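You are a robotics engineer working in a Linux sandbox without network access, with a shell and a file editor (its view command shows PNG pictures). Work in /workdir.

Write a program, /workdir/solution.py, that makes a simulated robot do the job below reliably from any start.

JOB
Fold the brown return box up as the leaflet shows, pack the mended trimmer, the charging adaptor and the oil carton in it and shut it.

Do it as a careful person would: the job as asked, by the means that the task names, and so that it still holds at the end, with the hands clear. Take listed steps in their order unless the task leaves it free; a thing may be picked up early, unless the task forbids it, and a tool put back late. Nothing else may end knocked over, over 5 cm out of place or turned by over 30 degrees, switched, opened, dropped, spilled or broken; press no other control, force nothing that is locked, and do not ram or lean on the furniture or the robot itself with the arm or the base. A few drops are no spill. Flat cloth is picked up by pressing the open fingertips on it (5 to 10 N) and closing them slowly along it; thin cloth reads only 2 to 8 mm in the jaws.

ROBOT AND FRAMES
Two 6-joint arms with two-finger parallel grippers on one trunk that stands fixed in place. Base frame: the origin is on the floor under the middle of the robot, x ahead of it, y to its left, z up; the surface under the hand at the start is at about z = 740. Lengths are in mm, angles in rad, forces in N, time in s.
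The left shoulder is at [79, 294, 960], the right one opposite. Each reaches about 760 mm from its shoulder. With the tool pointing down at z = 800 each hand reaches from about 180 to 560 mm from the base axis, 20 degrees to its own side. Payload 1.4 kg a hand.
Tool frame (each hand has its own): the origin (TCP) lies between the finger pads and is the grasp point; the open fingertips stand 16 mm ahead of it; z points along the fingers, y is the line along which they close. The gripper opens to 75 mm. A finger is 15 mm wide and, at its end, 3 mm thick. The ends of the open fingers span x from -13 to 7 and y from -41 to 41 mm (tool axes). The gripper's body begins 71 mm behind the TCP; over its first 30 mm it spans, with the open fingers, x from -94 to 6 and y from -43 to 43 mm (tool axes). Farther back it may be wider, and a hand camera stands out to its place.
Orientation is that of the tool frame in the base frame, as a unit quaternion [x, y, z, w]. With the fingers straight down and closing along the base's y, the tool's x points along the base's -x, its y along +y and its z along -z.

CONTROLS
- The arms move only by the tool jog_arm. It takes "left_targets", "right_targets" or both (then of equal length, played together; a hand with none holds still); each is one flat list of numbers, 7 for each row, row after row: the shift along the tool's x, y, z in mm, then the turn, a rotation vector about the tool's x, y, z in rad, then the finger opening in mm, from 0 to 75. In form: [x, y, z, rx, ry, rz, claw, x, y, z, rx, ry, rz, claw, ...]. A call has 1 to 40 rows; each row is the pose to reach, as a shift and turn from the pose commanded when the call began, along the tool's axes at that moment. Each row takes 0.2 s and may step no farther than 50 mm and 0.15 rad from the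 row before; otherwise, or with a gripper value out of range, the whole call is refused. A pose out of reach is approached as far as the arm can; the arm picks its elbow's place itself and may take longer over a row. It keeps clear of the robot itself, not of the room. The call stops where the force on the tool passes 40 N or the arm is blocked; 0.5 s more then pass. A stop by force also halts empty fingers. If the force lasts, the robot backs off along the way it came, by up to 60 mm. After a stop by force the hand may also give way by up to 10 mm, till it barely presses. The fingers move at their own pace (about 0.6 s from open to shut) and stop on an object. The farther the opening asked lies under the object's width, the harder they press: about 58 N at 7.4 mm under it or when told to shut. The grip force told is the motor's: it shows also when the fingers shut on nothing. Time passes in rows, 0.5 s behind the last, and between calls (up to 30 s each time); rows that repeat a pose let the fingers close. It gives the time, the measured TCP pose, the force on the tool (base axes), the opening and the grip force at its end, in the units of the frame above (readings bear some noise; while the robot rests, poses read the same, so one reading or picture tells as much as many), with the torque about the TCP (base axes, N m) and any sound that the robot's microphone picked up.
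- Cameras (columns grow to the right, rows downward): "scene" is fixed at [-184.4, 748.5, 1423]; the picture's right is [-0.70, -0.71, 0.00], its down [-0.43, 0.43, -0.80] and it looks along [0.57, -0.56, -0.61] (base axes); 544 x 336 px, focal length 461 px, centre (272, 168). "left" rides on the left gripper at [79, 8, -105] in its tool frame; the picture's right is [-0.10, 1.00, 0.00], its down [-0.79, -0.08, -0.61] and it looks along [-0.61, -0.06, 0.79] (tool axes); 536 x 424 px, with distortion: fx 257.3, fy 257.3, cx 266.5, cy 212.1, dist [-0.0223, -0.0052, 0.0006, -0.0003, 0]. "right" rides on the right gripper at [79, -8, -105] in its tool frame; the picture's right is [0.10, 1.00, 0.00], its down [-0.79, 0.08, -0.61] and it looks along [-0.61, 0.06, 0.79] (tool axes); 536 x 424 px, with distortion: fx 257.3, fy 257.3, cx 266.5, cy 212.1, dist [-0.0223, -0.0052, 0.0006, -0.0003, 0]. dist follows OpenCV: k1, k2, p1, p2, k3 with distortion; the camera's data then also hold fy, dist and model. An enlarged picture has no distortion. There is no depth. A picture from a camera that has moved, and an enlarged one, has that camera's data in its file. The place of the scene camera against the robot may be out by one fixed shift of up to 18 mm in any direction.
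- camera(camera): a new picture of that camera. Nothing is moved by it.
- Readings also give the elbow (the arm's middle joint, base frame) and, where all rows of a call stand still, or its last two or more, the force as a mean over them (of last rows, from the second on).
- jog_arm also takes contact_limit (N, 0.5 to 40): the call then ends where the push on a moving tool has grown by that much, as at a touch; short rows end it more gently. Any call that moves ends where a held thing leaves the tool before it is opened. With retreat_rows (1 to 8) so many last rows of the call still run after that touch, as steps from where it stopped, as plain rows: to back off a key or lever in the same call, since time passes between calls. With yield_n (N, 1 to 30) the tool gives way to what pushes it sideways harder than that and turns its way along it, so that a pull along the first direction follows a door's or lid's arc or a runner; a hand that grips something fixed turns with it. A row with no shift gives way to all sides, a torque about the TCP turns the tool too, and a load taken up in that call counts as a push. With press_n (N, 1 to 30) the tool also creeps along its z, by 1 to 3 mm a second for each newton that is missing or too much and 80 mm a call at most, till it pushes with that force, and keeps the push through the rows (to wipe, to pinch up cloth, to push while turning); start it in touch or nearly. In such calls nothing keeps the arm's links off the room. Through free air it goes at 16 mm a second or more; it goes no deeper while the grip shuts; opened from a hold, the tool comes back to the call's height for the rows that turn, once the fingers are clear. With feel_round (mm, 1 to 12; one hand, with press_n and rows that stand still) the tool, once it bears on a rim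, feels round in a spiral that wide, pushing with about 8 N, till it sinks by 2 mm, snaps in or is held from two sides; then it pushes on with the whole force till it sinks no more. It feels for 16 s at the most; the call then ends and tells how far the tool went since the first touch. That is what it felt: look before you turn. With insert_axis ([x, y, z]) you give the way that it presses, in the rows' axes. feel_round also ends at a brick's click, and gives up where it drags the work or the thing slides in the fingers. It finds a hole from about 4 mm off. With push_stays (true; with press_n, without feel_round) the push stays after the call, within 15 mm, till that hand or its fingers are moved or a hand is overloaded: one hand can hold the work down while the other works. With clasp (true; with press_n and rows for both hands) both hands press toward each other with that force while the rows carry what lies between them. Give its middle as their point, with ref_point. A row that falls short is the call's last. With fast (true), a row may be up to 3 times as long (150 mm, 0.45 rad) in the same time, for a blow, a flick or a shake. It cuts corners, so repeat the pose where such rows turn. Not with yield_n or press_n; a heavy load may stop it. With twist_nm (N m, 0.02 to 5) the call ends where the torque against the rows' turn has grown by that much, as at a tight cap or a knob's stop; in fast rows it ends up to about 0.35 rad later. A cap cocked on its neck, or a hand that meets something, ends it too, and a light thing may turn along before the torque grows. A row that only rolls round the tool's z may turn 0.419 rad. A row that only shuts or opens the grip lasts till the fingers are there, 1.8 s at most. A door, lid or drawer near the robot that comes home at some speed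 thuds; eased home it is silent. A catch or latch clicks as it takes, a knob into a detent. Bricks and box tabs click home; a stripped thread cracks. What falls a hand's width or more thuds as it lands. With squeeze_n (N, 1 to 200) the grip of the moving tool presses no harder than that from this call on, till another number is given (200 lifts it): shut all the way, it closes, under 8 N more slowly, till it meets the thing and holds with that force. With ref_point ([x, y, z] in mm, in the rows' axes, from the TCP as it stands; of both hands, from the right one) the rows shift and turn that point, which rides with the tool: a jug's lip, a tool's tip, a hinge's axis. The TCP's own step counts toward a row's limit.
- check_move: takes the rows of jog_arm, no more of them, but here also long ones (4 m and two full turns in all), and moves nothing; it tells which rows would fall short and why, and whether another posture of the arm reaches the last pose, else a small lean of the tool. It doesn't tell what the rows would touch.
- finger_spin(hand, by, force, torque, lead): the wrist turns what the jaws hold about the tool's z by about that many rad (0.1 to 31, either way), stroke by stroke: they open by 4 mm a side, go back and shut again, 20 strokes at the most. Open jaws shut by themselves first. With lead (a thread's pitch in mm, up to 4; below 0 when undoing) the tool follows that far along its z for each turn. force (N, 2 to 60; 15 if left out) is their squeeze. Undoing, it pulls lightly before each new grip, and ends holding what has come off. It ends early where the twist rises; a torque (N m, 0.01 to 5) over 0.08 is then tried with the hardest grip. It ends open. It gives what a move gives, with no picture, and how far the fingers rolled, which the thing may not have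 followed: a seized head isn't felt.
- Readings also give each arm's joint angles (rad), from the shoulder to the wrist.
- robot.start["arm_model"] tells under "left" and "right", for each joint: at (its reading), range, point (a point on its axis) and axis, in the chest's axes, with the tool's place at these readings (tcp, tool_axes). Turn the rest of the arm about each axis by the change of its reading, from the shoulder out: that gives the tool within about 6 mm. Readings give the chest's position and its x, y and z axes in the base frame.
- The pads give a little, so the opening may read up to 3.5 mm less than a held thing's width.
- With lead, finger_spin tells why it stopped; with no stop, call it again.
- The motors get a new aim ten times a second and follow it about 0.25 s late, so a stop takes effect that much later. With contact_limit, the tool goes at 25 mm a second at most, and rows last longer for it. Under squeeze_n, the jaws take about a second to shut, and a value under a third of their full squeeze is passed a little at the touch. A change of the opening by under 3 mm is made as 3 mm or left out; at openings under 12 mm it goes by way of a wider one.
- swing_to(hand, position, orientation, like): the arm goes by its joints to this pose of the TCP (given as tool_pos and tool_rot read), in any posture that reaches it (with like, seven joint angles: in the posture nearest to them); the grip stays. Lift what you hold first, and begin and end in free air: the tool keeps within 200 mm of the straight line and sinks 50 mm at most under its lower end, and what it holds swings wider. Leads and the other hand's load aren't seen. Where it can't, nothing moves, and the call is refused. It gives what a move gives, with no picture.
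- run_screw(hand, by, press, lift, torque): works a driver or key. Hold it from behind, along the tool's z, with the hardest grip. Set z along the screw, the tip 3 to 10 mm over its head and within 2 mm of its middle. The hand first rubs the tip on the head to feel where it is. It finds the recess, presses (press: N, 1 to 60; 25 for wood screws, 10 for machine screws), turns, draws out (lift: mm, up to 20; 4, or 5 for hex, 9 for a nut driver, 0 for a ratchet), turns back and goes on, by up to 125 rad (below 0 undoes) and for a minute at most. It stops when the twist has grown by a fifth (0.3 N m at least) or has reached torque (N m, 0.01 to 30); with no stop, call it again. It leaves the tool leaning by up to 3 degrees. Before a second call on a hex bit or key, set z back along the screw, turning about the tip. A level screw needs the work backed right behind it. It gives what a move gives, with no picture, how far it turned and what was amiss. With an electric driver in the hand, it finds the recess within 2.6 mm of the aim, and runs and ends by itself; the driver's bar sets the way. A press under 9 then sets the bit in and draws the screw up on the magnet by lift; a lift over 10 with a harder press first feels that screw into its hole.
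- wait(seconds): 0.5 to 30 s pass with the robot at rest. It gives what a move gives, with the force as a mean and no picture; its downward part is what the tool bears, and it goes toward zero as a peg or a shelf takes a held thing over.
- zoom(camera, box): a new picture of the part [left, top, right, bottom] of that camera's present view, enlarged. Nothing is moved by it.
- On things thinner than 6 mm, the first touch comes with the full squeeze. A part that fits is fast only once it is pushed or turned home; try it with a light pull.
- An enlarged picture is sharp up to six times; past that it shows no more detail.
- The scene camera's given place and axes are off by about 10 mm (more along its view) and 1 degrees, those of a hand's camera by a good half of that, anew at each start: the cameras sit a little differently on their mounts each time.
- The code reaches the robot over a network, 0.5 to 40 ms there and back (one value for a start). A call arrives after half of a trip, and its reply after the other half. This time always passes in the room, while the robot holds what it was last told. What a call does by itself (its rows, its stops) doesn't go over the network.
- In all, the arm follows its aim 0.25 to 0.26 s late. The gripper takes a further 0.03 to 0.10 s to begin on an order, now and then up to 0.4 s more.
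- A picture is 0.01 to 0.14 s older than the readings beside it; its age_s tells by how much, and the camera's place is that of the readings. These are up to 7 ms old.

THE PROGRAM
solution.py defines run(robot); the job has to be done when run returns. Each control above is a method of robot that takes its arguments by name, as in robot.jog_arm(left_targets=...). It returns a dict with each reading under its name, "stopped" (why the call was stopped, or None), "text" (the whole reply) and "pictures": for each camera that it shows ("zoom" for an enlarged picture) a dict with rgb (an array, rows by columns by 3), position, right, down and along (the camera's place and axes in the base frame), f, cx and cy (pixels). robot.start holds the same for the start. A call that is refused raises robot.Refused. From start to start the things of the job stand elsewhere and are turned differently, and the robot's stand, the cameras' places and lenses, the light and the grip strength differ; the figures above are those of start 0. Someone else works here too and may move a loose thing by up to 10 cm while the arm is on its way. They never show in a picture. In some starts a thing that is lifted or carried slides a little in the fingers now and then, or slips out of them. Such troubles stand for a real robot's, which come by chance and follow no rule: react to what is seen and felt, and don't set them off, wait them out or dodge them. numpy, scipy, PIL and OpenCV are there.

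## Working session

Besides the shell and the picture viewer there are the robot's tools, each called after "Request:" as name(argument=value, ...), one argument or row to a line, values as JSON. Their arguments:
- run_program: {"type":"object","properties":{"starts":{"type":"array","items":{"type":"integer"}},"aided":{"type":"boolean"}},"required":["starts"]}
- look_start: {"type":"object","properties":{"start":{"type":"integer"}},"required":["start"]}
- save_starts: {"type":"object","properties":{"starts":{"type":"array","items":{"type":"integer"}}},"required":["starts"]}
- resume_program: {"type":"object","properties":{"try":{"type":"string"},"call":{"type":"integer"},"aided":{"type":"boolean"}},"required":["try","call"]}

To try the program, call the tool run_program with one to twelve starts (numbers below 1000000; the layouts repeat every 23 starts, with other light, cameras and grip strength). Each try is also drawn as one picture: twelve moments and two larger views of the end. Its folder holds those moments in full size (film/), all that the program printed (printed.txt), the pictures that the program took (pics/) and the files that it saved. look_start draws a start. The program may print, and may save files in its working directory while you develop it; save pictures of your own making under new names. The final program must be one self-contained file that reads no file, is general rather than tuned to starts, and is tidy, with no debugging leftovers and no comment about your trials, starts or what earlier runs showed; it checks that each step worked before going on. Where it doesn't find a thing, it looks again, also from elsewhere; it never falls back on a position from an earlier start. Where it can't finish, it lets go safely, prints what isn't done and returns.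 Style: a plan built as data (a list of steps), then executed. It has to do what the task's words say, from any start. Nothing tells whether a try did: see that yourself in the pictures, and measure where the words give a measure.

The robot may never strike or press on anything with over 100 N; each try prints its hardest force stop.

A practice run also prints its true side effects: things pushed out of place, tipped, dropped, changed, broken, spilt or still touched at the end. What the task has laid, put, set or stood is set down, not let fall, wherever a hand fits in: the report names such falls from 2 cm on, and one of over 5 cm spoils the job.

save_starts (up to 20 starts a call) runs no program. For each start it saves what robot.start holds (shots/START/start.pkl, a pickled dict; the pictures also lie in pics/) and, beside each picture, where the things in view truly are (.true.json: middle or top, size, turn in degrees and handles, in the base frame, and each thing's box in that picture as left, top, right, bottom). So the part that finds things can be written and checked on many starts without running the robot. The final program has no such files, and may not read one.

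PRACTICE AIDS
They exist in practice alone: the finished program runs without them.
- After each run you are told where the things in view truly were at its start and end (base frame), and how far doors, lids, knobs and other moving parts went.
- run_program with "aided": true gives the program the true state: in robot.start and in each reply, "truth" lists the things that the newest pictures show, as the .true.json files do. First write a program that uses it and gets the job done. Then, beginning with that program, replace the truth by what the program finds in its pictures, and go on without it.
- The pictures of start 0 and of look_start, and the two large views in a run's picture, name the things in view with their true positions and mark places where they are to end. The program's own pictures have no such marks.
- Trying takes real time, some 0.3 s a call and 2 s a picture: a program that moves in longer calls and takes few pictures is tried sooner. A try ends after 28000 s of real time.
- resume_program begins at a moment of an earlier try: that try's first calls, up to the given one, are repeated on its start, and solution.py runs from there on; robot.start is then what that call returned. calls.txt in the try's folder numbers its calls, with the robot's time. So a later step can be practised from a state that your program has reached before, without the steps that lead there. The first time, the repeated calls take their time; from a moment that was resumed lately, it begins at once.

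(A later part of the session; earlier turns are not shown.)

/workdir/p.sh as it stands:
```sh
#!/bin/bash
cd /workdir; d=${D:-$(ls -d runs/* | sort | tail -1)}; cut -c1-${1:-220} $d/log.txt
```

```bash
cd /workdir; cat dev/kin.py dev/track.py
```

```text
import numpy as np
from scipy.spatial.transform import Rotation as Rot
def unit(v):
    v=np.asarray(v,float); return v/np.linalg.norm(v)
def pose(p,R):
    T=np.eye(4);T[:3,:3]=R;T[:3,3]=p;return T
def rv(v): return Rot.from_rotvec(v).as_matrix()
def rz(d): return rv([0,0,np.radians(d)])
def ry(d): return rv([0,np.radians(d),0])
def rx(d): return rv([np.radians(d),0,0])
def inv(T):
    return pose(-T[:3,:3].T@T[:3,3],T[:3,:3].T)
DOWN=np.diag([-1.,1,-1])
UP=np.array([0,0,1.])
BASE={'left':np.array([60.,300,960]),'right':np.array([60.,-300,960])}
LO=np.array([-2.58,-1.536,0.035,-1.536,0.035,-2.059]);HI=np.array([2.58,2.059,3.054,1.536,3.107,2.059])
def ik(h,T):
    """returns q (yaw ccw, shoulder, elbow, pitch, yaw5, roll), stretch margin mm, points"""
    R=T[:3,:3]; W=T[:3,3]+R@[-44,0,-166.3]-BASE[h]
    a=np.arctan2(W[1],W[0]); er=np.array([np.cos(a),np.sin(a),0]); n=np.array([-er[1],er[0],0])
    z=R[:,2]; zp=z-n*(z@n); l4=unit(zp)
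    P=W-74*l4; r=P@er-20; hgt=P[2]; d=np.hypot(r,hgt)
    L1,L2=264.,252.3
    c=np.clip((L1*L1+d*d-L2*L2)/(2*L1*d),-1,1)
    up=np.arctan2(hgt,r)+np.arccos(c)
    E=np.array([L1*np.cos(up),L1*np.sin(up)])
    fa=np.arctan2(hgt-E[1],r-E[0])-0.2402
    p4=np.arctan2(l4[2],l4@er)
    if p4>np.pi/2: p4-=2*np.pi
    q2=np.pi/2-up; q3=up-fa; q4=fa-p4
    q5=np.pi/2+np.arcsin(np.clip(z@n,-1,1))
    ax5=np.cross(l4,n)*-1
    x0=ax5*np.sign(ax5@np.cross(n,l4))
    q6=np.arctan2(np.cross(x0,R[:,0])@z,x0@R[:,0])
    pts=dict(E=BASE[h]+er*(20+E[0])+UP*E[1],P=BASE[h]+P,W=BASE[h]+W,ax5=x0)
    return np.array([a,q2,q3,q4,q5,q6]),L1+L2-d,pts
def margin(h,T):
    q,m,_=ik(h,T)
    return min(np.degrees(np.min(np.minimum(q-LO,HI-q)[[0,1,3,4,5]])),m)
CAPS=[((2,3),[0,2,12,-8,10,-50,3]),((2,3),[-2,28,-55,-99,19,-52,3]),((0,1),[-98,59,-74,5,62,-74,3]),((0,),[-46,0,-100,-43,0,-186,30]),((0,),[99,0,-129,-20,0,-118,4]),
((4,),[-4,0,-14,74,0,4,30]),((4,),[-18,-7,-39,70,0,-25,31]),((5,),[-4,-4,9,-2,6,10,44]),((5,),[-25,0,0,-35,7,-240,31]),((6,),[5,0,0,0,0,-264,47])]
def capsules(h,T,w):
    q,m,p=ik(h,T); n=np.array([-np.sin(q[0]),np.cos(q[0]),0])
    l4=unit(p['W']-p['P']); F4=pose(p['W'],np.c_[-p['ax5'],n,l4])
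    f=unit(p['P']-p['E']); F3=pose(p['P'],np.c_[np.cross(n,f),n,f])
    S=BASE[h]+20*np.array([n[1],-n[0],0]); u=unit(p['E']-S); F2=pose(p['E'],np.c_[np.cross(n,u),n,u])
    Ts=T.copy();Ts[:3,1]*=-1
    Fa=T.copy();Fa[:3,3]+=T[:3,1]*w/2; Fb=Ts.copy();Fb[:3,3]+=Ts[:3,1]*w/2
    F=[T,Ts,Fa,Fb,F4,F3,F2]
    return np.array([np.r_[F[f][:3,:3]@c[:3]+F[f][:3,3],F[f][:3,:3]@c[3:6]+F[f][:3,3],c[6]] for fs,c in CAPS for f in fs])
def segd(p,q,r,s):
    d1=q-p;d2=s-r;w=p-r;a=(d1*d1).sum(-1)+1e-9;e=(d2*d2).sum(-1)+1e-9;f=(d2*w).sum(-1);c=(d1*w).sum(-1);b=(d1*d2).sum(-1)
    t=np.clip((b*f-c*e)/(a*e-b*b+1e-6),0,1);u=np.clip((b*t+f)/e,0,1);t=np.clip((b*u-c)/a,0,1)
    return np.linalg.norm(w+d1*t[...,None]-d2*u[...,None],axis=-1)
def gap(Tl,wl,Tr,wr):
    a=capsules('left',Tl,wl)[:,None];b=capsules('right',Tr,wr)[None]
    return (segd(a[...,:3],a[...,3:6],b[...,:3],b[...,3:6])-a[...,6]-b[...,6]).min()
def bodygap(h,T,w):
    c=capsules(h,T,w)[:-2]; t=np.linspace(0,1,6)[:,None,None]; p=c[:,:3]*(1-t)+c[:,3:6]*t
    d=np.stack([p[...,0]-163,np.maximum(p[...,2]-888,780-p[...,2]),np.abs(p[...,1])-434],-1)
    d=np.linalg.norm(np.maximum(d,0),axis=-1)+np.minimum(d.max(-1),0)
    d2=np.sqrt((p[...,0]-60)**2+(np.abs(p[...,1])-300)**2+np.maximum(p[...,2]-980,0)**2)-61
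    return (np.minimum(d,d2)-c[:,6]).min()
def joint_axes(h,T):
    """a point on, and the direction of, each joint's axis for the tool at T"""
    q,_,p=ik(h,T); n=np.array([-np.sin(q[0]),np.cos(q[0]),0]); S=BASE[h]+20*np.array([n[1],-n[0],0])
    return np.array([BASE[h],S,p['E'],p['P'],p['W'],p['W']]),np.array([UP,n,n,n,p['ax5'],T[:3,2]])
def bend(h,T,dq):
    """the tool's pose when the joints stand dq (degrees) off their readings"""
    pts,axes=joint_axes(h,T)
    for c,a,d in list(zip(pts,axes,dq))[::-1]:
        R=rv(a*np.radians(d)); T=pose(c-R@c,R)@T
    return T
def gravity_load(h,T):
    pts,axes=joint_axes(h,T); S,E,Pw=pts[1:4]
    masses=[(1,1.5,(S+E)/2),(2,1.,(E+Pw)/2),(3,.45,(Pw+pts[4])/2),(4,.4,pts[4]),(5,.8,T[:3,:3]@[-35,0,-95]+T[:3,3])]
    return np.array([sum(m*np.cross(c-pts[j],-UP)@axes[j] for k,m,c in masses if k>=j)/100 for j in range(6)])
STIFFNESS=np.array([80.,80,80,10,10,10])
def loaded(h,T,F,point=(0,0,16)):
    """the command at which the soft arm stands at T and pushes with F"""
    pts,axes=joint_axes(h,T); p=T[:3,:3]@point+T[:3,3]
    return bend(h,T,np.degrees((np.cross(p-pts,F)*axes).sum(1)/1000/STIFFNESS))
HANDS=('left','right')
OTHER={'left':'right','right':'left'}
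def twist(T): return np.r_[T[:3,3],np.degrees(Rot.from_matrix(T[:3,:3]).as_rotvec())]
class Tracker:
    """Kalman filter over the box's place and each arm's error (joint offsets, shift, local rest)."""
    LOCAL=np.array([1.5,1.5,1.2,.5,.5,.35])
    ARM=np.r_[.7,1,1,3,2,3,6,6,5,LOCAL]
    AT={'left':3,'right':18}
    def __init__(s):
        s.x=np.zeros(33); s.P=np.diag(np.r_[30,30,5,s.ARM,s.ARM]**2); s.last={}; s._ref={}
    def box(s,x=None):
        x=s.x if x is None else x; return pose([x[0],x[1],TABLE],rz(x[2]))
    def set_box(s,B,mm,deg):
        s.x[:3]=B[0,3],B[1,3],np.degrees(np.arctan2(B[1,0],B[0,0])); s.P[:3]=0; s.P[:,:3]=0; s.loosen(mm,deg)
    def loosen(s,mm,deg): s.P[:3,:3]+=np.diag([mm,mm,deg])**2
    def true(s,h,T,x=None):
        a=(s.x if x is None else x)[s.AT[h]:][:15]; key=(h,a[:6].tobytes())
        if key not in s._ref:
            ref=pose([380,100 if h=='left' else -100,790],DOWN); s._ref[key]=bend(h,ref,a[:6])[:3,3]-ref[:3,3]
        T=bend(h,T,a[:6])
        return pose(T[:3,3]-s._ref[key]+a[6:9]+a[9:12],rv(np.radians(a[12:15]))@T[:3,:3])
    def read(s,h,want):
        T=want
        for _ in range(3):
            t=s.true(h,T); T=pose(T[:3,3]+want[:3,3]-t[:3,3],want[:3,:3]@t[:3,:3].T@T[:3,:3])
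        return T
    def travel(s,h,T):
        if h in s.last:
            d=twist(inv(s.last[h])@T); k=np.exp(-np.hypot(np.hypot(np.linalg.norm(d[:3])/250,np.linalg.norm(d[3:])/70),.08))
            i=slice(s.AT[h]+9,s.AT[h]+15); s.x[i]*=k; s.P[i]*=k; s.P[:,i]*=k; s.P[i,i]+=np.diag(s.LOCAL**2*(1-k*k))
        s.last[h]=T
    def predict(s,h,T,M):
        s.travel(h,T)
        def cam(x): return inv(s.box(x))@s.true(h,T,x)@M
        C=cam(s.x); J=np.zeros((6,33))
        for i in (0,1,2,*range(s.AT[h],s.AT[h]+15)): J[:,i]=twist(inv(C)@cam(s.x+np.eye(33)[i]*.05))/.05
        return C,J,J@s.P@J.T
    def update(s,J,S,step,cov):
        K=s.P@J.T@np.linalg.inv(S); s.x=s.x+K@step; s.P=s.P-K@(S-cov)@K.T; s._ref={}
```

```bash
cd /workdir; cat dev/see.py
```

```text
import cv2
TABLE=740.
CARD=2.6
def mirror(half): return list(half)+[(-u,v) for u,v in reversed(half)]
G=dict(su=153.,e0=104.,e1=151.5,ef=141.7,eb=140.,ech=9.5,ecv=20.,fw=101.5,iw0=98.,iw1=96.,iv=193.,tab=2.5,t0=40.,t1=72.,s0=38.,s1=74.,sv0=82.3,sv1=78.,bw=101.5,lw=97.5,
       w0=145.,wa=109.,wav=150.,wb=120.,wbv=160.,wc=131.,wcv=175.,w1=138.5,w1v=191.,w2v=277.,w3v=294.,f0=92.,f1=81.,fv=344.,sh=83.2)
G.update({'e0': 105.6, 'e1': 151.1, 'ef': 142.9, 'eb': 141.6, 'ech': 9.9, 'ecv': 20.2, 'fw': 102.1, 'iw0': 99.1, 'iw1': 96.4, 'iv': 193.2, 'tab': 2.9, 't0': 39.8, 't1': 71.7, 's0': 38.0, 's1': 74.1, 'sv0': 82.5, 'sv1': 77.0, 'bw': 101.5, 'lw': 98.2, 'w0': 144.0, 'wa': 110.6, 'wav': 149.1, 'wb': 121.0, 'wbv': 159.0, 'wc': 131.3, 'wcv': 174.5, 'w1': 140.0, 'w1v': 191.8, 'w2v': 277.5, 'w3v': 294.2, 'f0': 92.2, 'f1': 80.4, 'fv': 343.3, 'sh': 83.2})
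def make_panels(G):
    g=type('g',(),G); X,Y=np.array([1.,0,0]),np.array([0,1.,0])
    P={'base':(None,None,None,mirror([(101.5,-86.7),(101.5,86.7)]))}
    P['front']=('base',(0,-86.7),-X,mirror([(g.fw,-137.7),(g.fw,-86.7)]))
    P['top']=('front',(0,-137.7),-X,mirror([(g.iw0,-144.4),(g.iw0,-137.7)]))
    P['inner']=('top',(0,-144.4),-X,mirror([(g.t0,-g.iv),(g.t0+1,-g.iv-g.tab),(g.t1-1,-g.iv-g.tab),(g.t1,-g.iv),(g.iw1,-g.iv),(g.iw0,-144.4)]))
    P['back']=('base',(0,86.7),X,mirror([(g.bw,86.7),(g.bw,137.6)]))
    P['lid']=('back',(0,137.6),X,mirror([(g.lw,137.6),(g.lw,301)]))
    P['flap']=('lid',(0,301),X,mirror([(g.f0,301),(g.f1,g.fv)]))
    for n,s in (('near',-1),('far',1)):
        def m(pts): return [(s*u,v) for u,v in pts][::s]
        P[n]=('base',(s*101.5,0),-s*Y,m([(101.5,-g.sh),(g.su,-g.sh),(g.su,g.sh),(101.5,g.sh)]))
        P[n+' front ear']=(n,(0,-83.2),-X,m([(g.e0,-g.ef),(g.e1-g.ech,-g.ef),(g.e1,-g.ef+g.ecv),(g.e1,-83.2),(g.e0,-83.2)]))
        P[n+' back ear']=(n,(0,83.2),X,m([(g.e0,83.2),(g.e1,83.2),(g.e1,g.eb-g.ecv),(g.e1-g.ech,g.eb),(g.e0,g.eb)]))
        P[n+' wing']=('lid',(s*97.5,0),-s*Y,m([(g.lw,g.w0),(g.wa,g.wav),(g.wb,g.wbv),(g.wc,g.wcv),(g.w1,g.w1v),(g.w1,g.w2v),(g.lw,g.w3v)]))
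    holes=[[(a,-g.sv0),(a,-g.sv1),(b,-g.sv1),(b,-g.sv0)] for a,b in ((g.s0,g.s1),(-g.s1,-g.s0))]
    return P,holes
PANELS,SLOTS=make_panels(G)
def inside(poly,q):
    poly=np.asarray(poly,float); a,b=poly[None],np.roll(poly,-1,0)[None]; q=q[:,None]
    cross=(a[...,1]>q[...,1])!=(b[...,1]>q[...,1])
    x=a[...,0]+(q[...,1]-a[...,1])*(b[...,0]-a[...,0])/np.where(cross,b[...,1]-a[...,1],1)
    return (cross&(q[...,0]<x)).sum(1)%2==1
def outline(panels,slots,counts=None,pitch=5.):
    out=[];cs=[]
    for name,poly in [(n,p[3]) for n,p in panels.items()]+[('base',s) for s in slots]:
        poly=np.array(poly,float)
        for a,b in zip(poly,np.roll(poly,-1,0)):
            L=np.linalg.norm(b-a); t=(b-a)/L; n=np.array([t[1],-t[0]])
            if counts is None:
                k=int((L-2)/pitch+0.5); s=(1+(L-2)*(np.arange(k)+.5)/max(k,1))/L; p=a+(b-a)*s[:,None]
                if k:
                    cut=~np.any([inside(o[3],p+n*.6) for nn,o in panels.items() if nn!=name],0); s=s[cut]
                cs.append(s)
            else: s=counts[len(cs)]; cs.append(s)
            out+=[(list(panels).index(name),*(a+(b-a)*x),*n) for x in s]
    return np.array(out),cs
EDGES,_COUNTS=outline(PANELS,SLOTS)
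def panel_poses(angles):
    T={}
    for n,(parent,pivot,axis,_) in PANELS.items():
        if parent is None: T[n]=pose([0,0,CARD/2],np.eye(3)); continue
        R=rv(axis*np.radians(angles.get(n,0.))); c=np.array([*pivot,0.])
        T[n]=T[parent]@pose(c-R@c,R)
    return T
def xf(T,p): return np.asarray(p,float)@T[:3,:3].T+T[:3,3]
def nudge(x): return pose(x[:3],rv(np.radians(x[3:6])))
MOUNT={h:pose([79,8*s,-105],np.array([[-.097*s,.9953,0],[-.787,-.0767*s,-.6121],[-.6093,-.0594*s,.7908]]).T) for h,s in (('left',1),('right',-1))}
for _h in MOUNT:
    _u,_s,_v=np.linalg.svd(MOUNT[_h][:3,:3]); MOUNT[_h][:3,:3]=_u@_v
class View:
    def __init__(s,pic,cast=None):
        s.rgb=np.asarray(pic['rgb'],np.float32); s.h,s.w=s.rgb.shape[:2]
        s.f=np.array([pic['f'],pic.get('fy',pic['f'])]); s.c=np.array([pic['cx'],pic['cy']])-.5
        s.dist=np.array(pic.get('dist',np.zeros(5)),float)
        u,_,v=np.linalg.svd(np.c_[pic['right'],pic['down'],pic['along']]); s.told=pose(pic['position'],u@v)
        s.cast=s.find_cast(cast)
        s.bal=s.rgb/np.exp([s.cast[0],0,s.cast[1]]).astype(np.float32)
        s.brown=s.bal@np.float32([1,-.3,-.7]); s.lum=s.rgb.mean(-1)
    def find_cast(s,known):
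        im=cv2.GaussianBlur(s.rgb,(0,0),1.5)[::2,::2]; im=im[(im.mean(-1)>35)&(im.max(-1)<250)]+1
        ea,eb=np.arange(-.4,.7,.01),np.arange(-.7,.2,.01)
        H=np.histogram2d(np.log(im[:,0]/im[:,1]),np.log(im[:,2]/im[:,1]),bins=[ea,eb])[0]; H=cv2.GaussianBlur(H,(0,0),2)
        S=np.sqrt(H)+np.sqrt(np.roll(H,(-33,12),(0,1)))
        c,r=(np.array([-.08,-.25]),.16) if known is None else (known,.05)
        A,B=np.meshgrid(ea[:-1]+.005,eb[:-1]+.005,indexing='ij'); S[np.hypot(A-c[0],B-c[1])>r]=-1
        i=np.unravel_index(S.argmax(),S.shape); return np.array([A[i],B[i]])
    def project(s,c):
        z=np.maximum(c[...,2:],1e-3); q=c[...,:2]/z; x,y=q[...,0],q[...,1]
        k1,k2,p1,p2,k3=s.dist; r2=np.minimum(x*x+y*y,3); k=1+r2*(k1+r2*(k2+r2*k3))
        return np.stack([x*k+2*p1*x*y+p2*(r2+2*x*x),y*k+p1*(r2+2*y*y)+2*p2*x*y],-1)*s.f+s.c
    def rays(s,px):
        px=np.asarray(px,float); q=(px-s.c)/s.f; one=np.ones(q.shape[:-1]+(1,))
        for _ in range(4): q=q-(s.project(np.concatenate([q,one],-1))-px)/s.f
        return np.concatenate([q,one],-1)
    def within(s,px,m=3): return (px[...,0]>m)&(px[...,0]<s.w-1-m)&(px[...,1]>m)&(px[...,1]<s.h-1-m)
    def profile(s,img,p,n,R):
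        t=np.c_[-n[:,1],n[:,0]]; d=np.arange(-R-4,R+4.1,.5); out=0
        for k in (-2,-1,0,1,2):
            q=((p+t*k*1.2)[:,None]+n[:,None]*d[None,:,None]).astype(np.float32)
            out=out+cv2.remap(img,q[...,0],q[...,1],cv2.INTER_LINEAR,borderMode=cv2.BORDER_REPLICATE)/5
        return out
    def find_edges(s,img,p,n,R,either=None,floor=4.,least=.1):
        """offset along n at which img drops, and the drop's strength"""
        pr=s.profile(img,p,n,R); k=np.arange(-8,9)*.5; ker=(-k*np.exp(-k*k/2/1.1**2)); ker/=ker[ker>0].sum()
        step=cv2.filter2D(pr,-1,ker[None].astype(np.float32))[:,8:-8]
        level=cv2.dilate(np.abs(pr),np.ones((1,13),np.uint8))[:,8:-8]
        sc=step/(level+floor)
        if either is not None: sc=np.where(either[:,None],np.abs(sc),sc)
        d=np.arange(-R,R+.1,.5); i=(sc*np.exp(-d*d/2/(R*1.1)**2)).argmax(1); ok=(i>0)&(i<len(d)-1); r=np.arange(len(i)); i=np.clip(i,1,len(d)-2)
        st=np.abs(step)
        for _ in range(2): i=np.clip(i+np.argmax([st[r,i-1],st[r,i],st[r,i+1]],0)-1,1,len(d)-2)
        a,b,c=st[r,i-1],st[r,i],st[r,i+1]
        off=d[i]+.5*np.clip((a-c)/np.minimum(2*(a-2*b+c),-1e-6),-.5,.5)
        return off,np.where(ok&(sc[r,i]>least),sc[r,i],0)
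def solve(fun,x,x0,sigma,weights,scale,rounds=3):
    """robust Gauss-Newton with a Gaussian prior; returns x, residuals, covariance"""
    prior=np.diag(1/sigma**2) if sigma.ndim==1 else np.linalg.inv(sigma)
    for _ in range(rounds):
        r=fun(x); J=np.stack([(fun(x+e)-r)/.02 for e in np.eye(len(x))*.02],1)
        w=weights/(1+(r/scale)**2)**2
        H=J.T@(J*w[:,None])+prior
        x=x-np.linalg.solve(H,J.T@(w*r)+prior@(x-x0))
    return x,fun(x),np.linalg.inv(H)
FINGER=np.array([(7,0,16),(-4,0,16),(7,3,16),(-4,3,16),(7,7.5,-12),(-28,7.5,-16),(-28,0,-16),(7,0,-66),(9,26,-66),(-58,0,-48),(-58,26,-50),(-58,0,-66)],float)
BODY=np.array([(x,y,z) for x in (-94,9) for y in (-52,52) for z in (-50 if x<0 else -64,-101)],float)
def hand_hulls(w):
    return [FINGER*[1,s,1]+[0,s*w/2,0] for s in (-1,1)]+[BODY]
def hull_mask(view,hulls,grow):
    m=np.zeros((view.h,view.w),np.uint8)
    for c in hulls:
        c=c[c[:,2]>5]
        if len(c)>2: cv2.fillConvexPoly(m,cv2.convexHull(np.clip(view.project(c),-3000,3000).astype(np.int32)),1)
    return cv2.dilate(m,cv2.getStructuringElement(cv2.MORPH_ELLIPSE,(2*grow+1,2*grow+1)))
def hits(T,eye,X,skip,beyond=False):
    """which sight lines from eye to the points X meet a panel before (or beyond) them"""
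    out=np.zeros(len(X),bool)
    for i,(n,Tp) in enumerate(T.items()):
        Ti=inv(Tp); e=xf(Ti,eye); p=xf(Ti,X); dz=e[2]-p[:,2]; s=e[2]/np.where(np.abs(dz)<1e-6,1e-6,dz)
        L=np.linalg.norm(p-e,axis=1)
        m=((s-1)*L>-4 if beyond else ((1-s)*L>1.5)&(s>0))&(skip!=i)
        if m.any(): out[m]|=inside(PANELS[n][3],(e+(p[m]-e)*s[m,None])[:,:2])
    return out
def edge_points(angles,side,E=None):
    E=EDGES if E is None else E
    T=np.array(list(panel_poses(angles).values()))[E[:,0].astype(int)]
    X=np.einsum('nij,nj->ni',T[:,:3,:3],np.c_[E[:,1:3],side*CARD/2])+T[:,:3,3]
    return X,T
def match_edges(view,C,angles,mask,R,E=None):
    """C: the camera in the box frame. Returns the edge samples in view, their side, image normals, found places, weights."""
    E=EDGES if E is None else E
    X,T=edge_points(angles,np.zeros(len(E)),E); eye=C[:3,3]; Ci=inv(C)
    side=np.sign(((eye-X)*T[:,:3,2]).sum(1)); X=X+T[:,:3,2]*(side*CARD/2)[:,None]
    N=np.einsum('nij,nj->ni',T[:,:3,:2],E[:,3:5]); c=xf(Ci,X); p=view.project(c)
    t=view.project(xf(Ci,X+np.cross(T[:,:3,2],N)))-p; n=np.c_[t[:,1],-t[:,0]]; ln=np.linalg.norm(n,axis=1); n/=ln[:,None]+1e-9
    out=((view.project(xf(Ci,X+N))-p)*n).sum(1); n*=np.where(out<0,-1,1)[:,None]
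    ok=(c[:,2]>25)&view.within(p,4)&(np.abs(out)>.12*view.f[0]/np.linalg.norm(c,axis=1))&(ln>.1)
    for k in (-.6,0,.6):
        q=np.clip(np.round(p+n*k*R),0,[view.w-1,view.h-1]).astype(int); ok&=mask[q[:,1],q[:,0]]==0
    I=np.flatnonzero(ok); P=panel_poses(angles); own=E[I,0]
    I=I[~(hits(P,eye,X[I],own)|hits(P,eye,X[I]-N[I]*2.5,own))]
    if not len(I): return I,side[I],n[I],p[I],np.zeros(0)
    on_card=hits(P,eye,X[I]+N[I]*1.5,E[I,0],beyond=True)
    cut_seen=(unit_rows(eye-X[I])*N[I]).sum(1)>.25
    off,sc=view.find_edges(view.brown,p[I],n[I],R,either=on_card&~cut_seen)
    w=np.minimum(sc/.35,1)*np.where(on_card&~cut_seen,.5,1)*np.minimum(ln[I]*5/4,1)
    return I,side[I],n[I],p[I]+n[I]*off[:,None],w
def unit_rows(v): return v/np.linalg.norm(v,axis=-1,keepdims=True)
def find_blank(view,C,mask):
    """coarse place of the flat blank from a camera at C (base frame): pose and score"""
    cell=5.; x,y=np.meshgrid(np.arange(-50,1000,cell),np.arange(-500,900,cell),indexing='ij')
    c=xf(inv(C),np.stack([x,y,x*0+TABLE+CARD],-1)); p=view.project(c); q=p.astype(np.float32)
    ratio=cv2.GaussianBlur(view.brown,(0,0),1.2)/(cv2.GaussianBlur(view.bal[...,1],(0,0),1.2)+4)
    ev=np.where(ratio>.27,1.,np.where(view.lum>30,-1.,-.5)).astype(np.float32)*(mask==0)
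    ev=cv2.remap(ev,q[...,0],q[...,1],cv2.INTER_LINEAR)*(view.within(p)&(c[...,2]>50)&(np.hypot(c[...,0],c[...,1])<1.6*c[...,2]))
    best=(-1e9,None)
    for yaw in np.arange(-45,76,3.):
        t=np.zeros((161,161),np.uint8)
        for P in PANELS.values(): cv2.fillPoly(t,[np.round(((np.array(P[3])@rz(yaw)[:2,:2].T)[:,::-1]/cell+80)*8).astype(np.int32)],1,shift=3)
        t=t+.999*(cv2.dilate(t,np.ones((7,7),np.uint8))-t)*-1.
        S=cv2.filter2D(ev.astype(np.float32),-1,t.astype(np.float32),borderType=cv2.BORDER_CONSTANT); i=np.unravel_index(S.argmax(),S.shape)
        if S[i]>best[0]: best=(S[i],pose([x[i],y[i],TABLE],rz(yaw)))
    return best[1],best[0]*cell*cell/1.3e5
def fit_box(view,C,angles,mask,free=None,shift=15.,turn=3.,radii=(16,10,6,3,2.5),S=None):
    """refines the camera's pose C in the box frame and the free fold angles {name: sigma}"""
    free=free or {}; names=list(free); x0=np.r_[np.zeros(6),[angles.get(n,0.) for n in names]]; x=x0.copy()
    sigma=np.diag(np.r_[[shift]*3,[turn]*3,[free[n] for n in names]]**2.)
    if S is not None: sigma[:6,:6]=S
    def state(x): return C@nudge(x),{**angles,**dict(zip(names,x[6:]))}
    cov=sigma; good=0; I=[]
    for R in radii:
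        I,side,n,q,w=match_edges(view,*state(x),mask,R)
        if len(I)<8: return C,angles,dict(good=0,seen=len(I),cov=sigma,rms=9.,x=x0)
        def fun(x):
            Cx,a=state(x); return ((view.project(xf(inv(Cx),edge_points(a,side,EDGES[I])[0]))-q)*n).sum(1)
        x,r,cov=solve(fun,x,x0,sigma,w/(R/4+.5)**2,R*.5)
        good=(w>0)&(np.abs(r)<1.2)
    return (*state(x),dict(x=x,good=int(good.sum()),seen=len(I),cov=cov,rms=float(np.sqrt(np.mean(r[good]**2))) if good.any() else 9.,pts=(q,w,r)))
TIP_LINES=[((6.5,2.3,14.5),(6.5,6.2,-8),9),((6.5,7.4,-12.5),(6.5,13.2,-26),4),((6.5,.3,15.9),(6.5,1.9,15.9),3),((4.5,-.3,16.3),(-3.5,-.3,16.3),4),((-6,-.3,14.6),(-16,-.3,3),5)]
def tip_samples(w):
    X,D,S=[],[],[]
    for s in (-1,1):
        for a,b,n in TIP_LINES:
            a,b=[np.array(p)*[1,s,1]+[0,s*(w/2+.7),0] for p in (a,b)]
            X+=list(a+(b-a)*np.linspace(0,1,n)[:,None]); D+=[unit(b-a)]*n; S+=[s]*n
    return np.array(X),np.array(D),np.array(S)
def fit_mount(view,M,w):
    """the camera's pose in the tool frame from the outline of the open fingertips"""
    X,D,S=tip_samples(w); light=cv2.GaussianBlur(view.lum,(0,0),.6)
    def outline(M):
        Mi=inv(M); p=view.project(xf(Mi,X)); t=unit_rows(view.project(xf(Mi,X+D))-p); n=np.c_[t[:,1],-t[:,0]]
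        core=view.project(xf(Mi,np.c_[S*0+2,S*(w/2+3),S*0-8]))
        return p,n*np.sign(((p-core)*n).sum(1))[:,None]
    L=np.log(cv2.GaussianBlur(view.lum,(0,0),1.)+8); gx,gy=cv2.Sobel(L,-1,1,0)/8,cv2.Sobel(L,-1,0,1)/8
    p,n=outline(M); d=np.arange(-45,46); found=[]
    for s in (-1,1):
        q=np.round(p[S==s]).astype(int); iy,ix=q[:,1,None,None]+d[:,None],q[:,0,None,None]+d
        found.append(np.clip(gx[iy,ix]*n[S==s,0,None,None]+gy[iy,ix]*n[S==s,1,None,None],-.08,.08).mean(0))
    reach=np.ones((13,31),np.uint8); a,b=found
    i=np.unravel_index((a+cv2.dilate(b.astype(np.float32),reach)).argmax(),a.shape)
    j=np.unravel_index((b-9*((np.abs(d-d[i[0]])[:,None]>6)|(np.abs(d-d[i[1]])>15))).argmax(),b.shape)
    q=p+np.where(S[:,None]<0,[d[i[1]],d[i[0]]],[d[j[1]],d[j[0]]]); x0=np.zeros(6); x=x0; sigma=np.array([6,6,6,.4,.4,.8]); wt=np.ones(len(p))
    def fun(x): return ((view.project(xf(inv(M@nudge(x)),X))-q)*n).sum(1)
    x,r,_=solve(fun,x,x0,sigma,wt*4,100)
    for R in (3,2,1.5):
        p,n=outline(M@nudge(x)); off,sc=view.find_edges(light,p,-n,R); q=p-n*off[:,None]
        x,r,_=solve(fun,x,x0,sigma,(sc>0)*6.,R*.5)
    good=(sc>0)&(np.abs(r)<.8)
    return M@nudge(x),min(good[S<0].mean(),good[S>0].mean()),x
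```

Request:
run_program(
  starts=[13],
  aided=true,
)

```text
start 13: the program ran to its end; ended at 471 s after 300 calls; force stops 3, the hardest at 51 N; side effects: none; picture: runs/032_start13/film.png
truly, at the start (base frame, mm): brown return box middle [415.0, 76.0, 741.0], turned -4.0 degrees; mended trimmer middle [373.0, -177.0, 752.0], turned -173.0 degrees; brown return box inside top [415.0, 77.0, 743.0], turned -4.0 degrees; charging adaptor middle [474.0, -297.0, 752.0], turned 2.0 degrees; oil carton middle [589.0, -210.0, 752.0], turned 174.0 degrees; brown return box left side middle [288.0, 85.0, 741.0], turned to 0.0 degrees (shut 90.0, open 0.0); brown return box left back ear middle [296.0, 196.0, 741.0], turned to 0.0 degrees (shut 90.0, open 0.0); brown return box left front ear middle [280.0, -28.0, 741.0], turned to -0.0 degrees (shut 90.0, open 0.0); brown return box back wall middle [423.0, 188.0, 741.0], turned to -0.0 degrees (shut 90.0, open 0.0); brown return box front wall middle [407.0, -36.0, 741.0], turned to -0.0 degrees (shut 90.0, open 0.0); brown return box wall top middle [405.0, -65.0, 741.0], turned to -0.0 degrees (shut 90.0, open 0.0); brown return box inner wall middle [403.0, -93.0, 741.0], turned to -0.0 degrees (shut 90.0, open 0.0); brown return box right side middle [542.0, 67.0, 741.0], turned to 0.0 degrees (shut 90.0, open 0.0); brown return box left lid wing middle [314.0, 306.0, 741.0], turned to 0.0 degrees (shut 90.0, open 0.0); brown return box lid middle [430.0, 294.0, 741.0], turned to 0.0 degrees (shut 90.0, open 0.0); brown return box right back ear middle [549.0, 178.0, 741.0], turned to 0.0 degrees (shut 90.0, open 0.0)
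truly, at the end (base frame, mm): brown return box middle [292.0, 90.0, 741.0], turned -4.0 degrees; mended trimmer middle [373.0, -177.0, 752.0], turned -173.0 degrees; brown return box inside top [292.0, 91.0, 743.0], turned -4.0 degrees; charging adaptor middle [474.0, -297.0, 752.0], turned 2.0 degrees; oil carton middle [589.0, -210.0, 752.0], turned 174.0 degrees; brown return box back wall middle [300.0, 202.0, 742.0], turned to 0.0 degrees (shut 90.0, open 0.0); brown return box left side middle [165.0, 98.0, 741.0], turned to -0.3 degrees (shut 90.0, open 0.0); brown return box right side middle [404.0, 82.0, 765.0], turned to 64.6 degrees (shut 90.0, open 0.0); brown return box front wall middle [284.0, -22.0, 742.0], turned to 0.1 degrees (shut 90.0, open 0.0); brown return box left back ear middle [173.0, 210.0, 741.0], turned to 0.1 degrees (shut 90.0, open 0.0); brown return box right back ear middle [412.0, 194.0, 764.0], turned to -0.8 degrees (shut 90.0, open 0.0); brown return box wall top middle [283.0, -51.0, 742.0], turned to -0.0 degrees (shut 90.0, open 0.0); brown return box left front ear middle [158.0, -14.0, 741.0], turned to 0.1 degrees (shut 90.0, open 0.0); brown return box right front ear middle [397.0, -30.0, 764.0], turned to -0.7 degrees (shut 90.0, open 0.0); brown return box inner wall middle [281.0, -79.0, 742.0], turned to -0.1 degrees (shut 90.0, open 0.0); brown return box lid middle [307.0, 308.0, 742.0], turned to -0.0 degrees (shut 90.0, open 0.0)
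truly, parts that move: brown return box left side turns from 90 (shut) to 0 (open) degrees: 0 at the start, -1 to 0.4 on the way, -0.3 at the end; brown return box left back ear turns from 90 (shut) to 0 (open) degrees: 0 at the start, -0.2 to 0.3 on the way, 0.1 at the end; brown return box left front ear turns from 90 (shut) to 0 (open) degrees: -0 at the start, -0 to 0.3 on the way, 0.1 at the end; brown return box back wall turns from 90 (shut) to 0 (open) degrees: -0 at the start, -0.1 to 0.2 on the way, 0 at the end; brown return box front wall turns from 90 (shut) to 0 (open) degrees: -0 at the start, -0 to 1 on the way, 0.1 at the end; brown return box wall top turns from 90 (shut) to 0 (open) degrees: -0 at the start, -0.1 to -0 on the way, -0 at the end; brown return box inner wall turns from 90 (shut) to 0 (open) degrees: -0 at the start, -0.1 to -0 on the way, -0.1 at the end; brown return box right side turns from 90 (shut) to 0 (open) degrees: 0 at the start, 0 to 124.6 on the way, 64.6 at the end
```

```bash
cd /workdir; ./p.sh 170
```

```text
  PEEK  t0 box 415,76,1 y-4 t0 
mounted {'left', 'right'}
  plan left (60, -1, 0, 44.0) | None spare 2 1.0s
  SET far 0.0 box 415,76,1 y-4 t0 
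    shut l tip [97.  61.8 -1.4] z [-0.05, 0.01, -1.0] F [ 2.4 -0.4 14.7] w 55.2 grip 7.9
  PEEK w 53.5 grip 7.6 t21 box 416,76,1 y-4 t0 far=17.9
  PEEK w 40.2 grip 0.1 t22 box 415,76,1 y-4 t0 far=5.9
  SET far 5.9 box 413,76,1 y-4 t0 far=5.9
    shut l tip [95.7 62.1 -1.7] z [-0.05, 0.01, -1.0] F [-0.4 -0.2 15.9] w 56.3 grip 8.4
  PEEK w 54.4 grip 7.0 t37 box 414,76,1 y-4 t0 far=23.7
  PEEK w 38.5 grip 0.0 t38 box 412,77,1 y-4 t0 far=7.3
  SET far 7.3 box 409,77,1 y-4 t0 far=7.3
    shut l tip [96.6 61.4 -1.6] z [-0.05, 0.01, -1.0] F [-0.2 -0.5 15. ] w 55.9 grip 7.8
  PEEK w 50.4 grip 7.9 t52 box 409,77,1 y-4 t0 far=24.3
  PEEK w 47.0 grip 13.0 t53 box 408,78,1 y-4 t0 far=36.5
  PEEK w 46.4 grip 9.5 t55 box 407,78,1 y-4 t0 far=52.8
  SET far 25.4 box 405,78,1 y-4 t0 far=25.4
    shut l tip [100.9  63.   -1.7] z [-0.04, 0.01, -1.0] F [ 1.3 -0.  16.2] w 43.4 grip 11.1
  PEEK w 43.1 grip 9.9 t73 box 405,78,1 y-3 t0 far=44.0
  PEEK w 42.0 grip 12.9 t74 box 405,78,1 y-3 t0 far=58.4
  PEEK w 38.5 grip 12.1 t77 box 405,78,1 y-3 t0 far=76.4
  SET far 40.6 box 402,79,1 y-3 t0 far=40.6
    shut l tip [93.5 60.2 -2.2] z [-0.08, 0.01, -1.0] F [-3.5 -0.1 15.3] w 27.0 grip 2.9
    clamp l tip [94.8 59.6  0.4] z [-0.01, -0.01, -1.0] F [0.6 0.  7. ] w 2.3 grip 33.5
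  PEEK w 2.4 grip 33.4 t94 box 400,79,2 y-3 t0 far=100.5
  PEEK w 2.8 grip 34.8 t95 box 398,80,2 y-3 t0 fbe=3.0 far=111.8
  PEEK w 6.0 grip 35.3 t97 box 398,80,2 y-3 t0 far=122.8
  SET far 72.5 box 398,79,1 y-3 t0 far=72.5
  STOP t118 stopped in row 21 (left hand): the arm was blocked (hand on something outside); the commanded pose is now the measured one []
    over 52 29 35 l tip [66.4 56.1 13.4] z [0.55, -0.02, -0.84] F [ 1.1 -0.2 -0.3] w 34.9 grip 0.7
  PEEK  t118 box 390,78,2 y-3 t0 far=102.4
  PEEK  t118 box 387,78,1 y-3 t0 far=101.8
  look l BAD 29 162 est [399.8  76.4  -3. ] | box 375,79,1 y-2 t0 far=75.7
  SET far 75.7 box 375,79,1 y-2 t0 far=75.7
  look l BAD 14 79 est [399.8  76.4  -3. ] | box 375,79,1 y-2 t0 far=75.7
  STOP t148 stopped in row 30 (left hand): the arm was blocked (hand on something outside); the commanded pose is now the measured one []
    over 52 25 31 l tip [62.  64.   9.2] z [0.47, 0.02, -0.88] F [ 1.1  0.8 -0.6] w 30.5 grip 0.0
  PEEK  t148 box 371,79,1 y-2 t0 far=88.8
  PEEK  t148 box 366,80,1 y-2 t0 far=87.6
  look l BAD 20 155 est [399.8  76.4  -3. ] | box 358,79,1 y-2 t0 far=75.7
  SET far 75.7 box 358,79,1 y-2 t0 far=75.7
  look l BAD 7 83 est [399.8  76.4  -3. ] | box 358,79,1 y-2 t0 far=75.7
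    over 52 18 27 l tip [43.9 68.6 -2.2] z [0.31, 0.04, -0.95] F [ 2.2 -0.5 16.1] w 27.8 grip 0.0
  PEEK  t177 box 358,80,1 y-2 t0 far=85.1
  PEEK  t177 box 357,80,1 y-2 t0 far=85.0
  look l BAD 25 161 est [399.8  76.4  -3. ] | box 355,78,2 y-2 t0 far=74.4
  SET far 74.4 box 355,78,2 y-2 t0 far=74.4
MARK far 192.4
  plan left (30, -1, 12, 44.0) | None spare 9 1.3s
  look l BAD 20 165 est [399.8  76.4  -3. ] | box 355,78,2 y-2 t0 far=74.4
  SET near 0.3 box 355,78,2 y-2 t0 far=74.4
  look l BAD 19 121 est [399.8  76.4  -3. ] | box 355,78,2 y-2 t0 far=74.4
  STOP t208 None ["left hand out of reach, approached as far as the arm can: row 1 (row 1: the arm would meet the robot's body; short by 5.0 mm and 0.0 rad)"]
    shut l tip [-113.9   32.1    0.5] z [-0.02, -0.2, -0.98] F [ 4.4 -2.8 13.4] w 44.8 grip 1.3
    clamp l tip [-121.1   34.9   -0.6] z [-0.07, -0.2, -0.98] F [ 2.4 -1.8 22.6] w 0.0 grip 42.0
  PEEK w 0.0 grip 41.5 t211 box 348,79,1 y-2 t0 far=74.3
  PEEK w 0.0 grip 41.5 t212 box 348,79,1 y-2 t0 far=74.3
  PEEK w 0.0 grip 41.4 t214 box 328,90,1 y-2 t0 far=57.3
  look l BAD 21 167 est [399.8  76.4  -3. ] | box 302,104,1 y-3 t0 far=64.5
  SET near 0.4 box 302,104,1 y-3 t0 far=64.5
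  STOP t225 None ["left hand out of reach, approached as far as the arm can: row 3 (row 3: the arm would meet the robot's body; short by 8.0 mm and 0.0 rad)"]
  look l BAD 6 84 est [399.8  76.4  -3. ] | box 302,104,1 y-3 t0 far=64.5
    shut l tip [-122.3   31.5    0.4] z [-0.01, -0.2, -0.98] F [ 1.5 -1.7 17.6] w 35.2 grip 5.4
    clamp l tip [-122.    33.     1.8] z [-0.07, -0.2, -0.98] F [-2.9 -0.6 11.9] w 0.0 grip 0.5
  PEEK w 0.0 grip 0.2 t237 box 318,95,1 y-2 t0 far=64.5
  PEEK w 0.0 grip 0.1 t238 box 318,95,1 y-2 t0 far=64.5
  PEEK w 0.0 grip 0.2 t240 box 322,95,1 y-2 t0 far=64.5
  look l BAD 21 159 est [399.8  76.4  -3. ] | box 325,96,2 y-2 t0 far=64.5
  SET near 0.4 box 325,96,2 y-2 t0 far=64.5
  look l BAD 27 159 est [399.8  76.4  -3. ] | box 325,96,2 y-2 t0 far=64.5
    shut l tip [-120.1   28.5    0.7] z [-0.01, -0.21, -0.98] F [-0.6  1.2 23.6] w 35.3 grip 5.3
    clamp l tip [-120.6   31.1    1.7] z [-0.06, -0.2, -0.98] F [-1.7 -0.9 13.1] w 0.0 grip 1.1
  PEEK w 0.0 grip 0.1 t261 box 323,96,1 y-2 t0 far=64.5
  PEEK w 0.0 grip 0.0 t263 box 324,96,1 y-2 t0 far=64.5
  PEEK w 0.0 grip 0.0 t264 box 327,96,1 y-2 t0 far=64.5
  look l BAD 27 161 est [399.8  76.4  -3. ] | box 331,96,1 y-1 t0 far=64.5
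  SET near 0.4 box 331,96,1 y-1 t0 far=64.5
  look l BAD 35 161 est [399.8  76.4  -3. ] | box 331,96,1 y-1 t0 far=64.5
    shut l tip [-116.1   29.8   -0.2] z [-0.01, -0.21, -0.98] F [ 0.3 -1.1 22.6] w 42.4 grip 5.9
    clamp l tip [-116.7   30.2    1.8] z [-0.05, -0.2, -0.98] F [-1.5  0.1 11.3] w 0.0 grip 2.2
  PEEK w 0.0 grip 2.5 t287 box 331,97,1 y-1 t0 far=64.6
  PEEK w 0.0 grip 2.2 t289 box 331,97,1 y-1 t0 far=64.6
  PEEK w 0.0 grip 2.4 t290 box 331,97,1 y-1 t0 far=64.6
  look l BAD 24 154 est [399.8  76.4  -3. ] | box 335,98,2 y-1 t0 far=64.6
  SET near 0.3 box 335,98,2 y-1 t0 far=64.6
  look l BAD 31 163 est [399.8  76.4  -3. ] | box 335,98,1 y-1 t0 far=64.6
    shut l tip [-124.    30.6    0.4] z [-0.01, -0.21, -0.98] F [ 0.7 -2.3 17.8] w 29.2 grip 2.6
    clamp l tip [-122.7   32.2    1.9] z [-0.08, -0.21, -0.97] F [-3.9 -0.4 10.8] w 0.0 grip 41.8
  PEEK w 0.0 grip 41.9 t314 box 335,98,1 y-1 t0 far=64.6
  PEEK w 0.0 grip 41.7 t315 box 335,98,1 y-1 t0 far=64.6
  PEEK w 0.0 grip 41.7 t317 box 340,98,1 y-1 t0 far=64.6
  look l BAD 36 188 est [399.8  76.4  -3. ] | box 342,99,2 y-1 t0 far=64.6
  SET near 0.3 box 342,99,2 y-1 t0 far=64.6
  look l BAD 20 161 est [399.8  76.4  -3. ] | box 342,99,2 y-1 t0 far=64.6
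    shut l tip [-119.8   30.    -0.1] z [-0.01, -0.21, -0.98] F [ 2.1 -1.1 21.5] w 40.3 grip 3.5
    clamp l tip [-119.3   31.8    2. ] z [-0.06, -0.21, -0.98] F [-1.5 -1.5  9. ] w 0.0 grip 29.1
  PEEK w 0.0 grip 29.0 t340 box 342,99,1 y-1 t0 far=64.6
  PEEK w 0.0 grip 29.0 t341 box 342,99,1 y-1 t0 far=64.6
  PEEK w 0.0 grip 28.7 t342 box 344,100,1 y0 t0 far=64.6
  look l BAD 19 166 est [399.8  76.4  -3. ] | box 345,101,2 y0 t0 far=64.6
  SET near -0.1 box 345,101,2 y0 t0 far=64.6
  look l BAD 26 169 est [399.8  76.4  -3. ] | box 345,101,2 y0 t0 far=64.6
    shut l tip [-117.5   29.     0.3] z [-0.01, -0.21, -0.98] F [-0.2  0.6 18.5] w 41.8 grip 5.7
    clamp l tip [-118.6   31.2    1.6] z [-0.06, -0.2, -0.98] F [-2.8 -1.9 14.2] w 0.0 grip 12.3
  PEEK w 0.0 grip 12.6 t365 box 343,101,1 y0 t0 far=64.6
  PEEK w 0.0 grip 11.7 t366 box 343,101,1 y0 t0 far=64.6
  PEEK w 0.0 grip 12.4 t368 box 344,101,1 y0 t0 far=64.6
  look l BAD 18 165 est [399.8  76.4  -3. ] | box 345,101,1 y0 t0 far=64.6
  SET near 0.1 box 345,101,1 y0 t0 far=64.6
  look l BAD 34 166 est [399.8  76.4  -3. ] | box 345,101,1 y0 t0 far=64.6
    over 18 33 12 l tip [-91.8  31.7   0.8] z [-0.56, -0.19, -0.81] F [-1.6  1.2 15.6] w 10.2 grip 0.0
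  PEEK  t392 box 341,101,1 y0 t0 far=64.6
  PEEK  t392 box 341,101,1 y0 t0 far=64.6
  look l BAD 44 190 est [399.8  76.4  -3. ] | box 341,101,1 y0 t0 far=64.6
  SET near -0.4 box 341,101,1 y0 t0 far=64.6
  look l BAD 29 172 est [399.8  76.4  -3. ] | box 341,101,1 y0 t0 far=64.6
  STOP t423 stopped in row 13 (left hand): the force on the tool passed its limit at 42 N (the readings are from after the stop); the commanded pose is now the measured o
    over 18 -42 15 l tip [-88.8  27.8  11.9] z [0.48, -0.2, -0.86] F [-0.9  0.7  1.8] w 8.6 grip 0.1
  PEEK  t423 box 340,101,1 y0 t0 far=64.6
  PEEK  t423 box 340,101,1 y0 t0 far=64.6
  STOP t435 stopped in row 4 (left hand): the force on the tool passed its limit at 40 N (the readings are from after the stop); the commanded pose is now the measured on
  look l BAD 28 161 est [399.8  76.4  -3. ] | box 319,97,1 y-2 t0 far=64.6
  SET near -0.3 box 319,97,1 y-2 t0 far=64.6
  look l BAD 28 157 est [399.8  76.4  -3. ] | box 319,97,1 y-2 t0 far=64.6
  STOP t457 None ["left hand out of reach, approached as far as the arm can: row 12 (row 12: the arm would meet the robot's body; short by 4.0 mm and 0.052 rad)"]
    over 18 -12 28 l tip [-91.6  30.    6.1] z [0.44, -0.21, -0.87] F [-10.6   0.5  36.2] w 8.2 grip 0.0
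  PEEK  t457 box 315,97,1 y-2 t0 far=64.6
  PEEK  t457 box 316,97,1 y-3 t0 far=64.6
  STOP t468 stopped in row 2 (left hand): the force on the tool passed its limit at 51 N (the readings are from after the stop); the commanded pose is now the measured on
  look l BAD 26 186 est [399.8  76.4  -3. ] | box 292,90,1 y-4 t0 far=64.6
  SET near -0.3 box 292,90,1 y-4 t0 far=64.6
MARK sides 471.3
```

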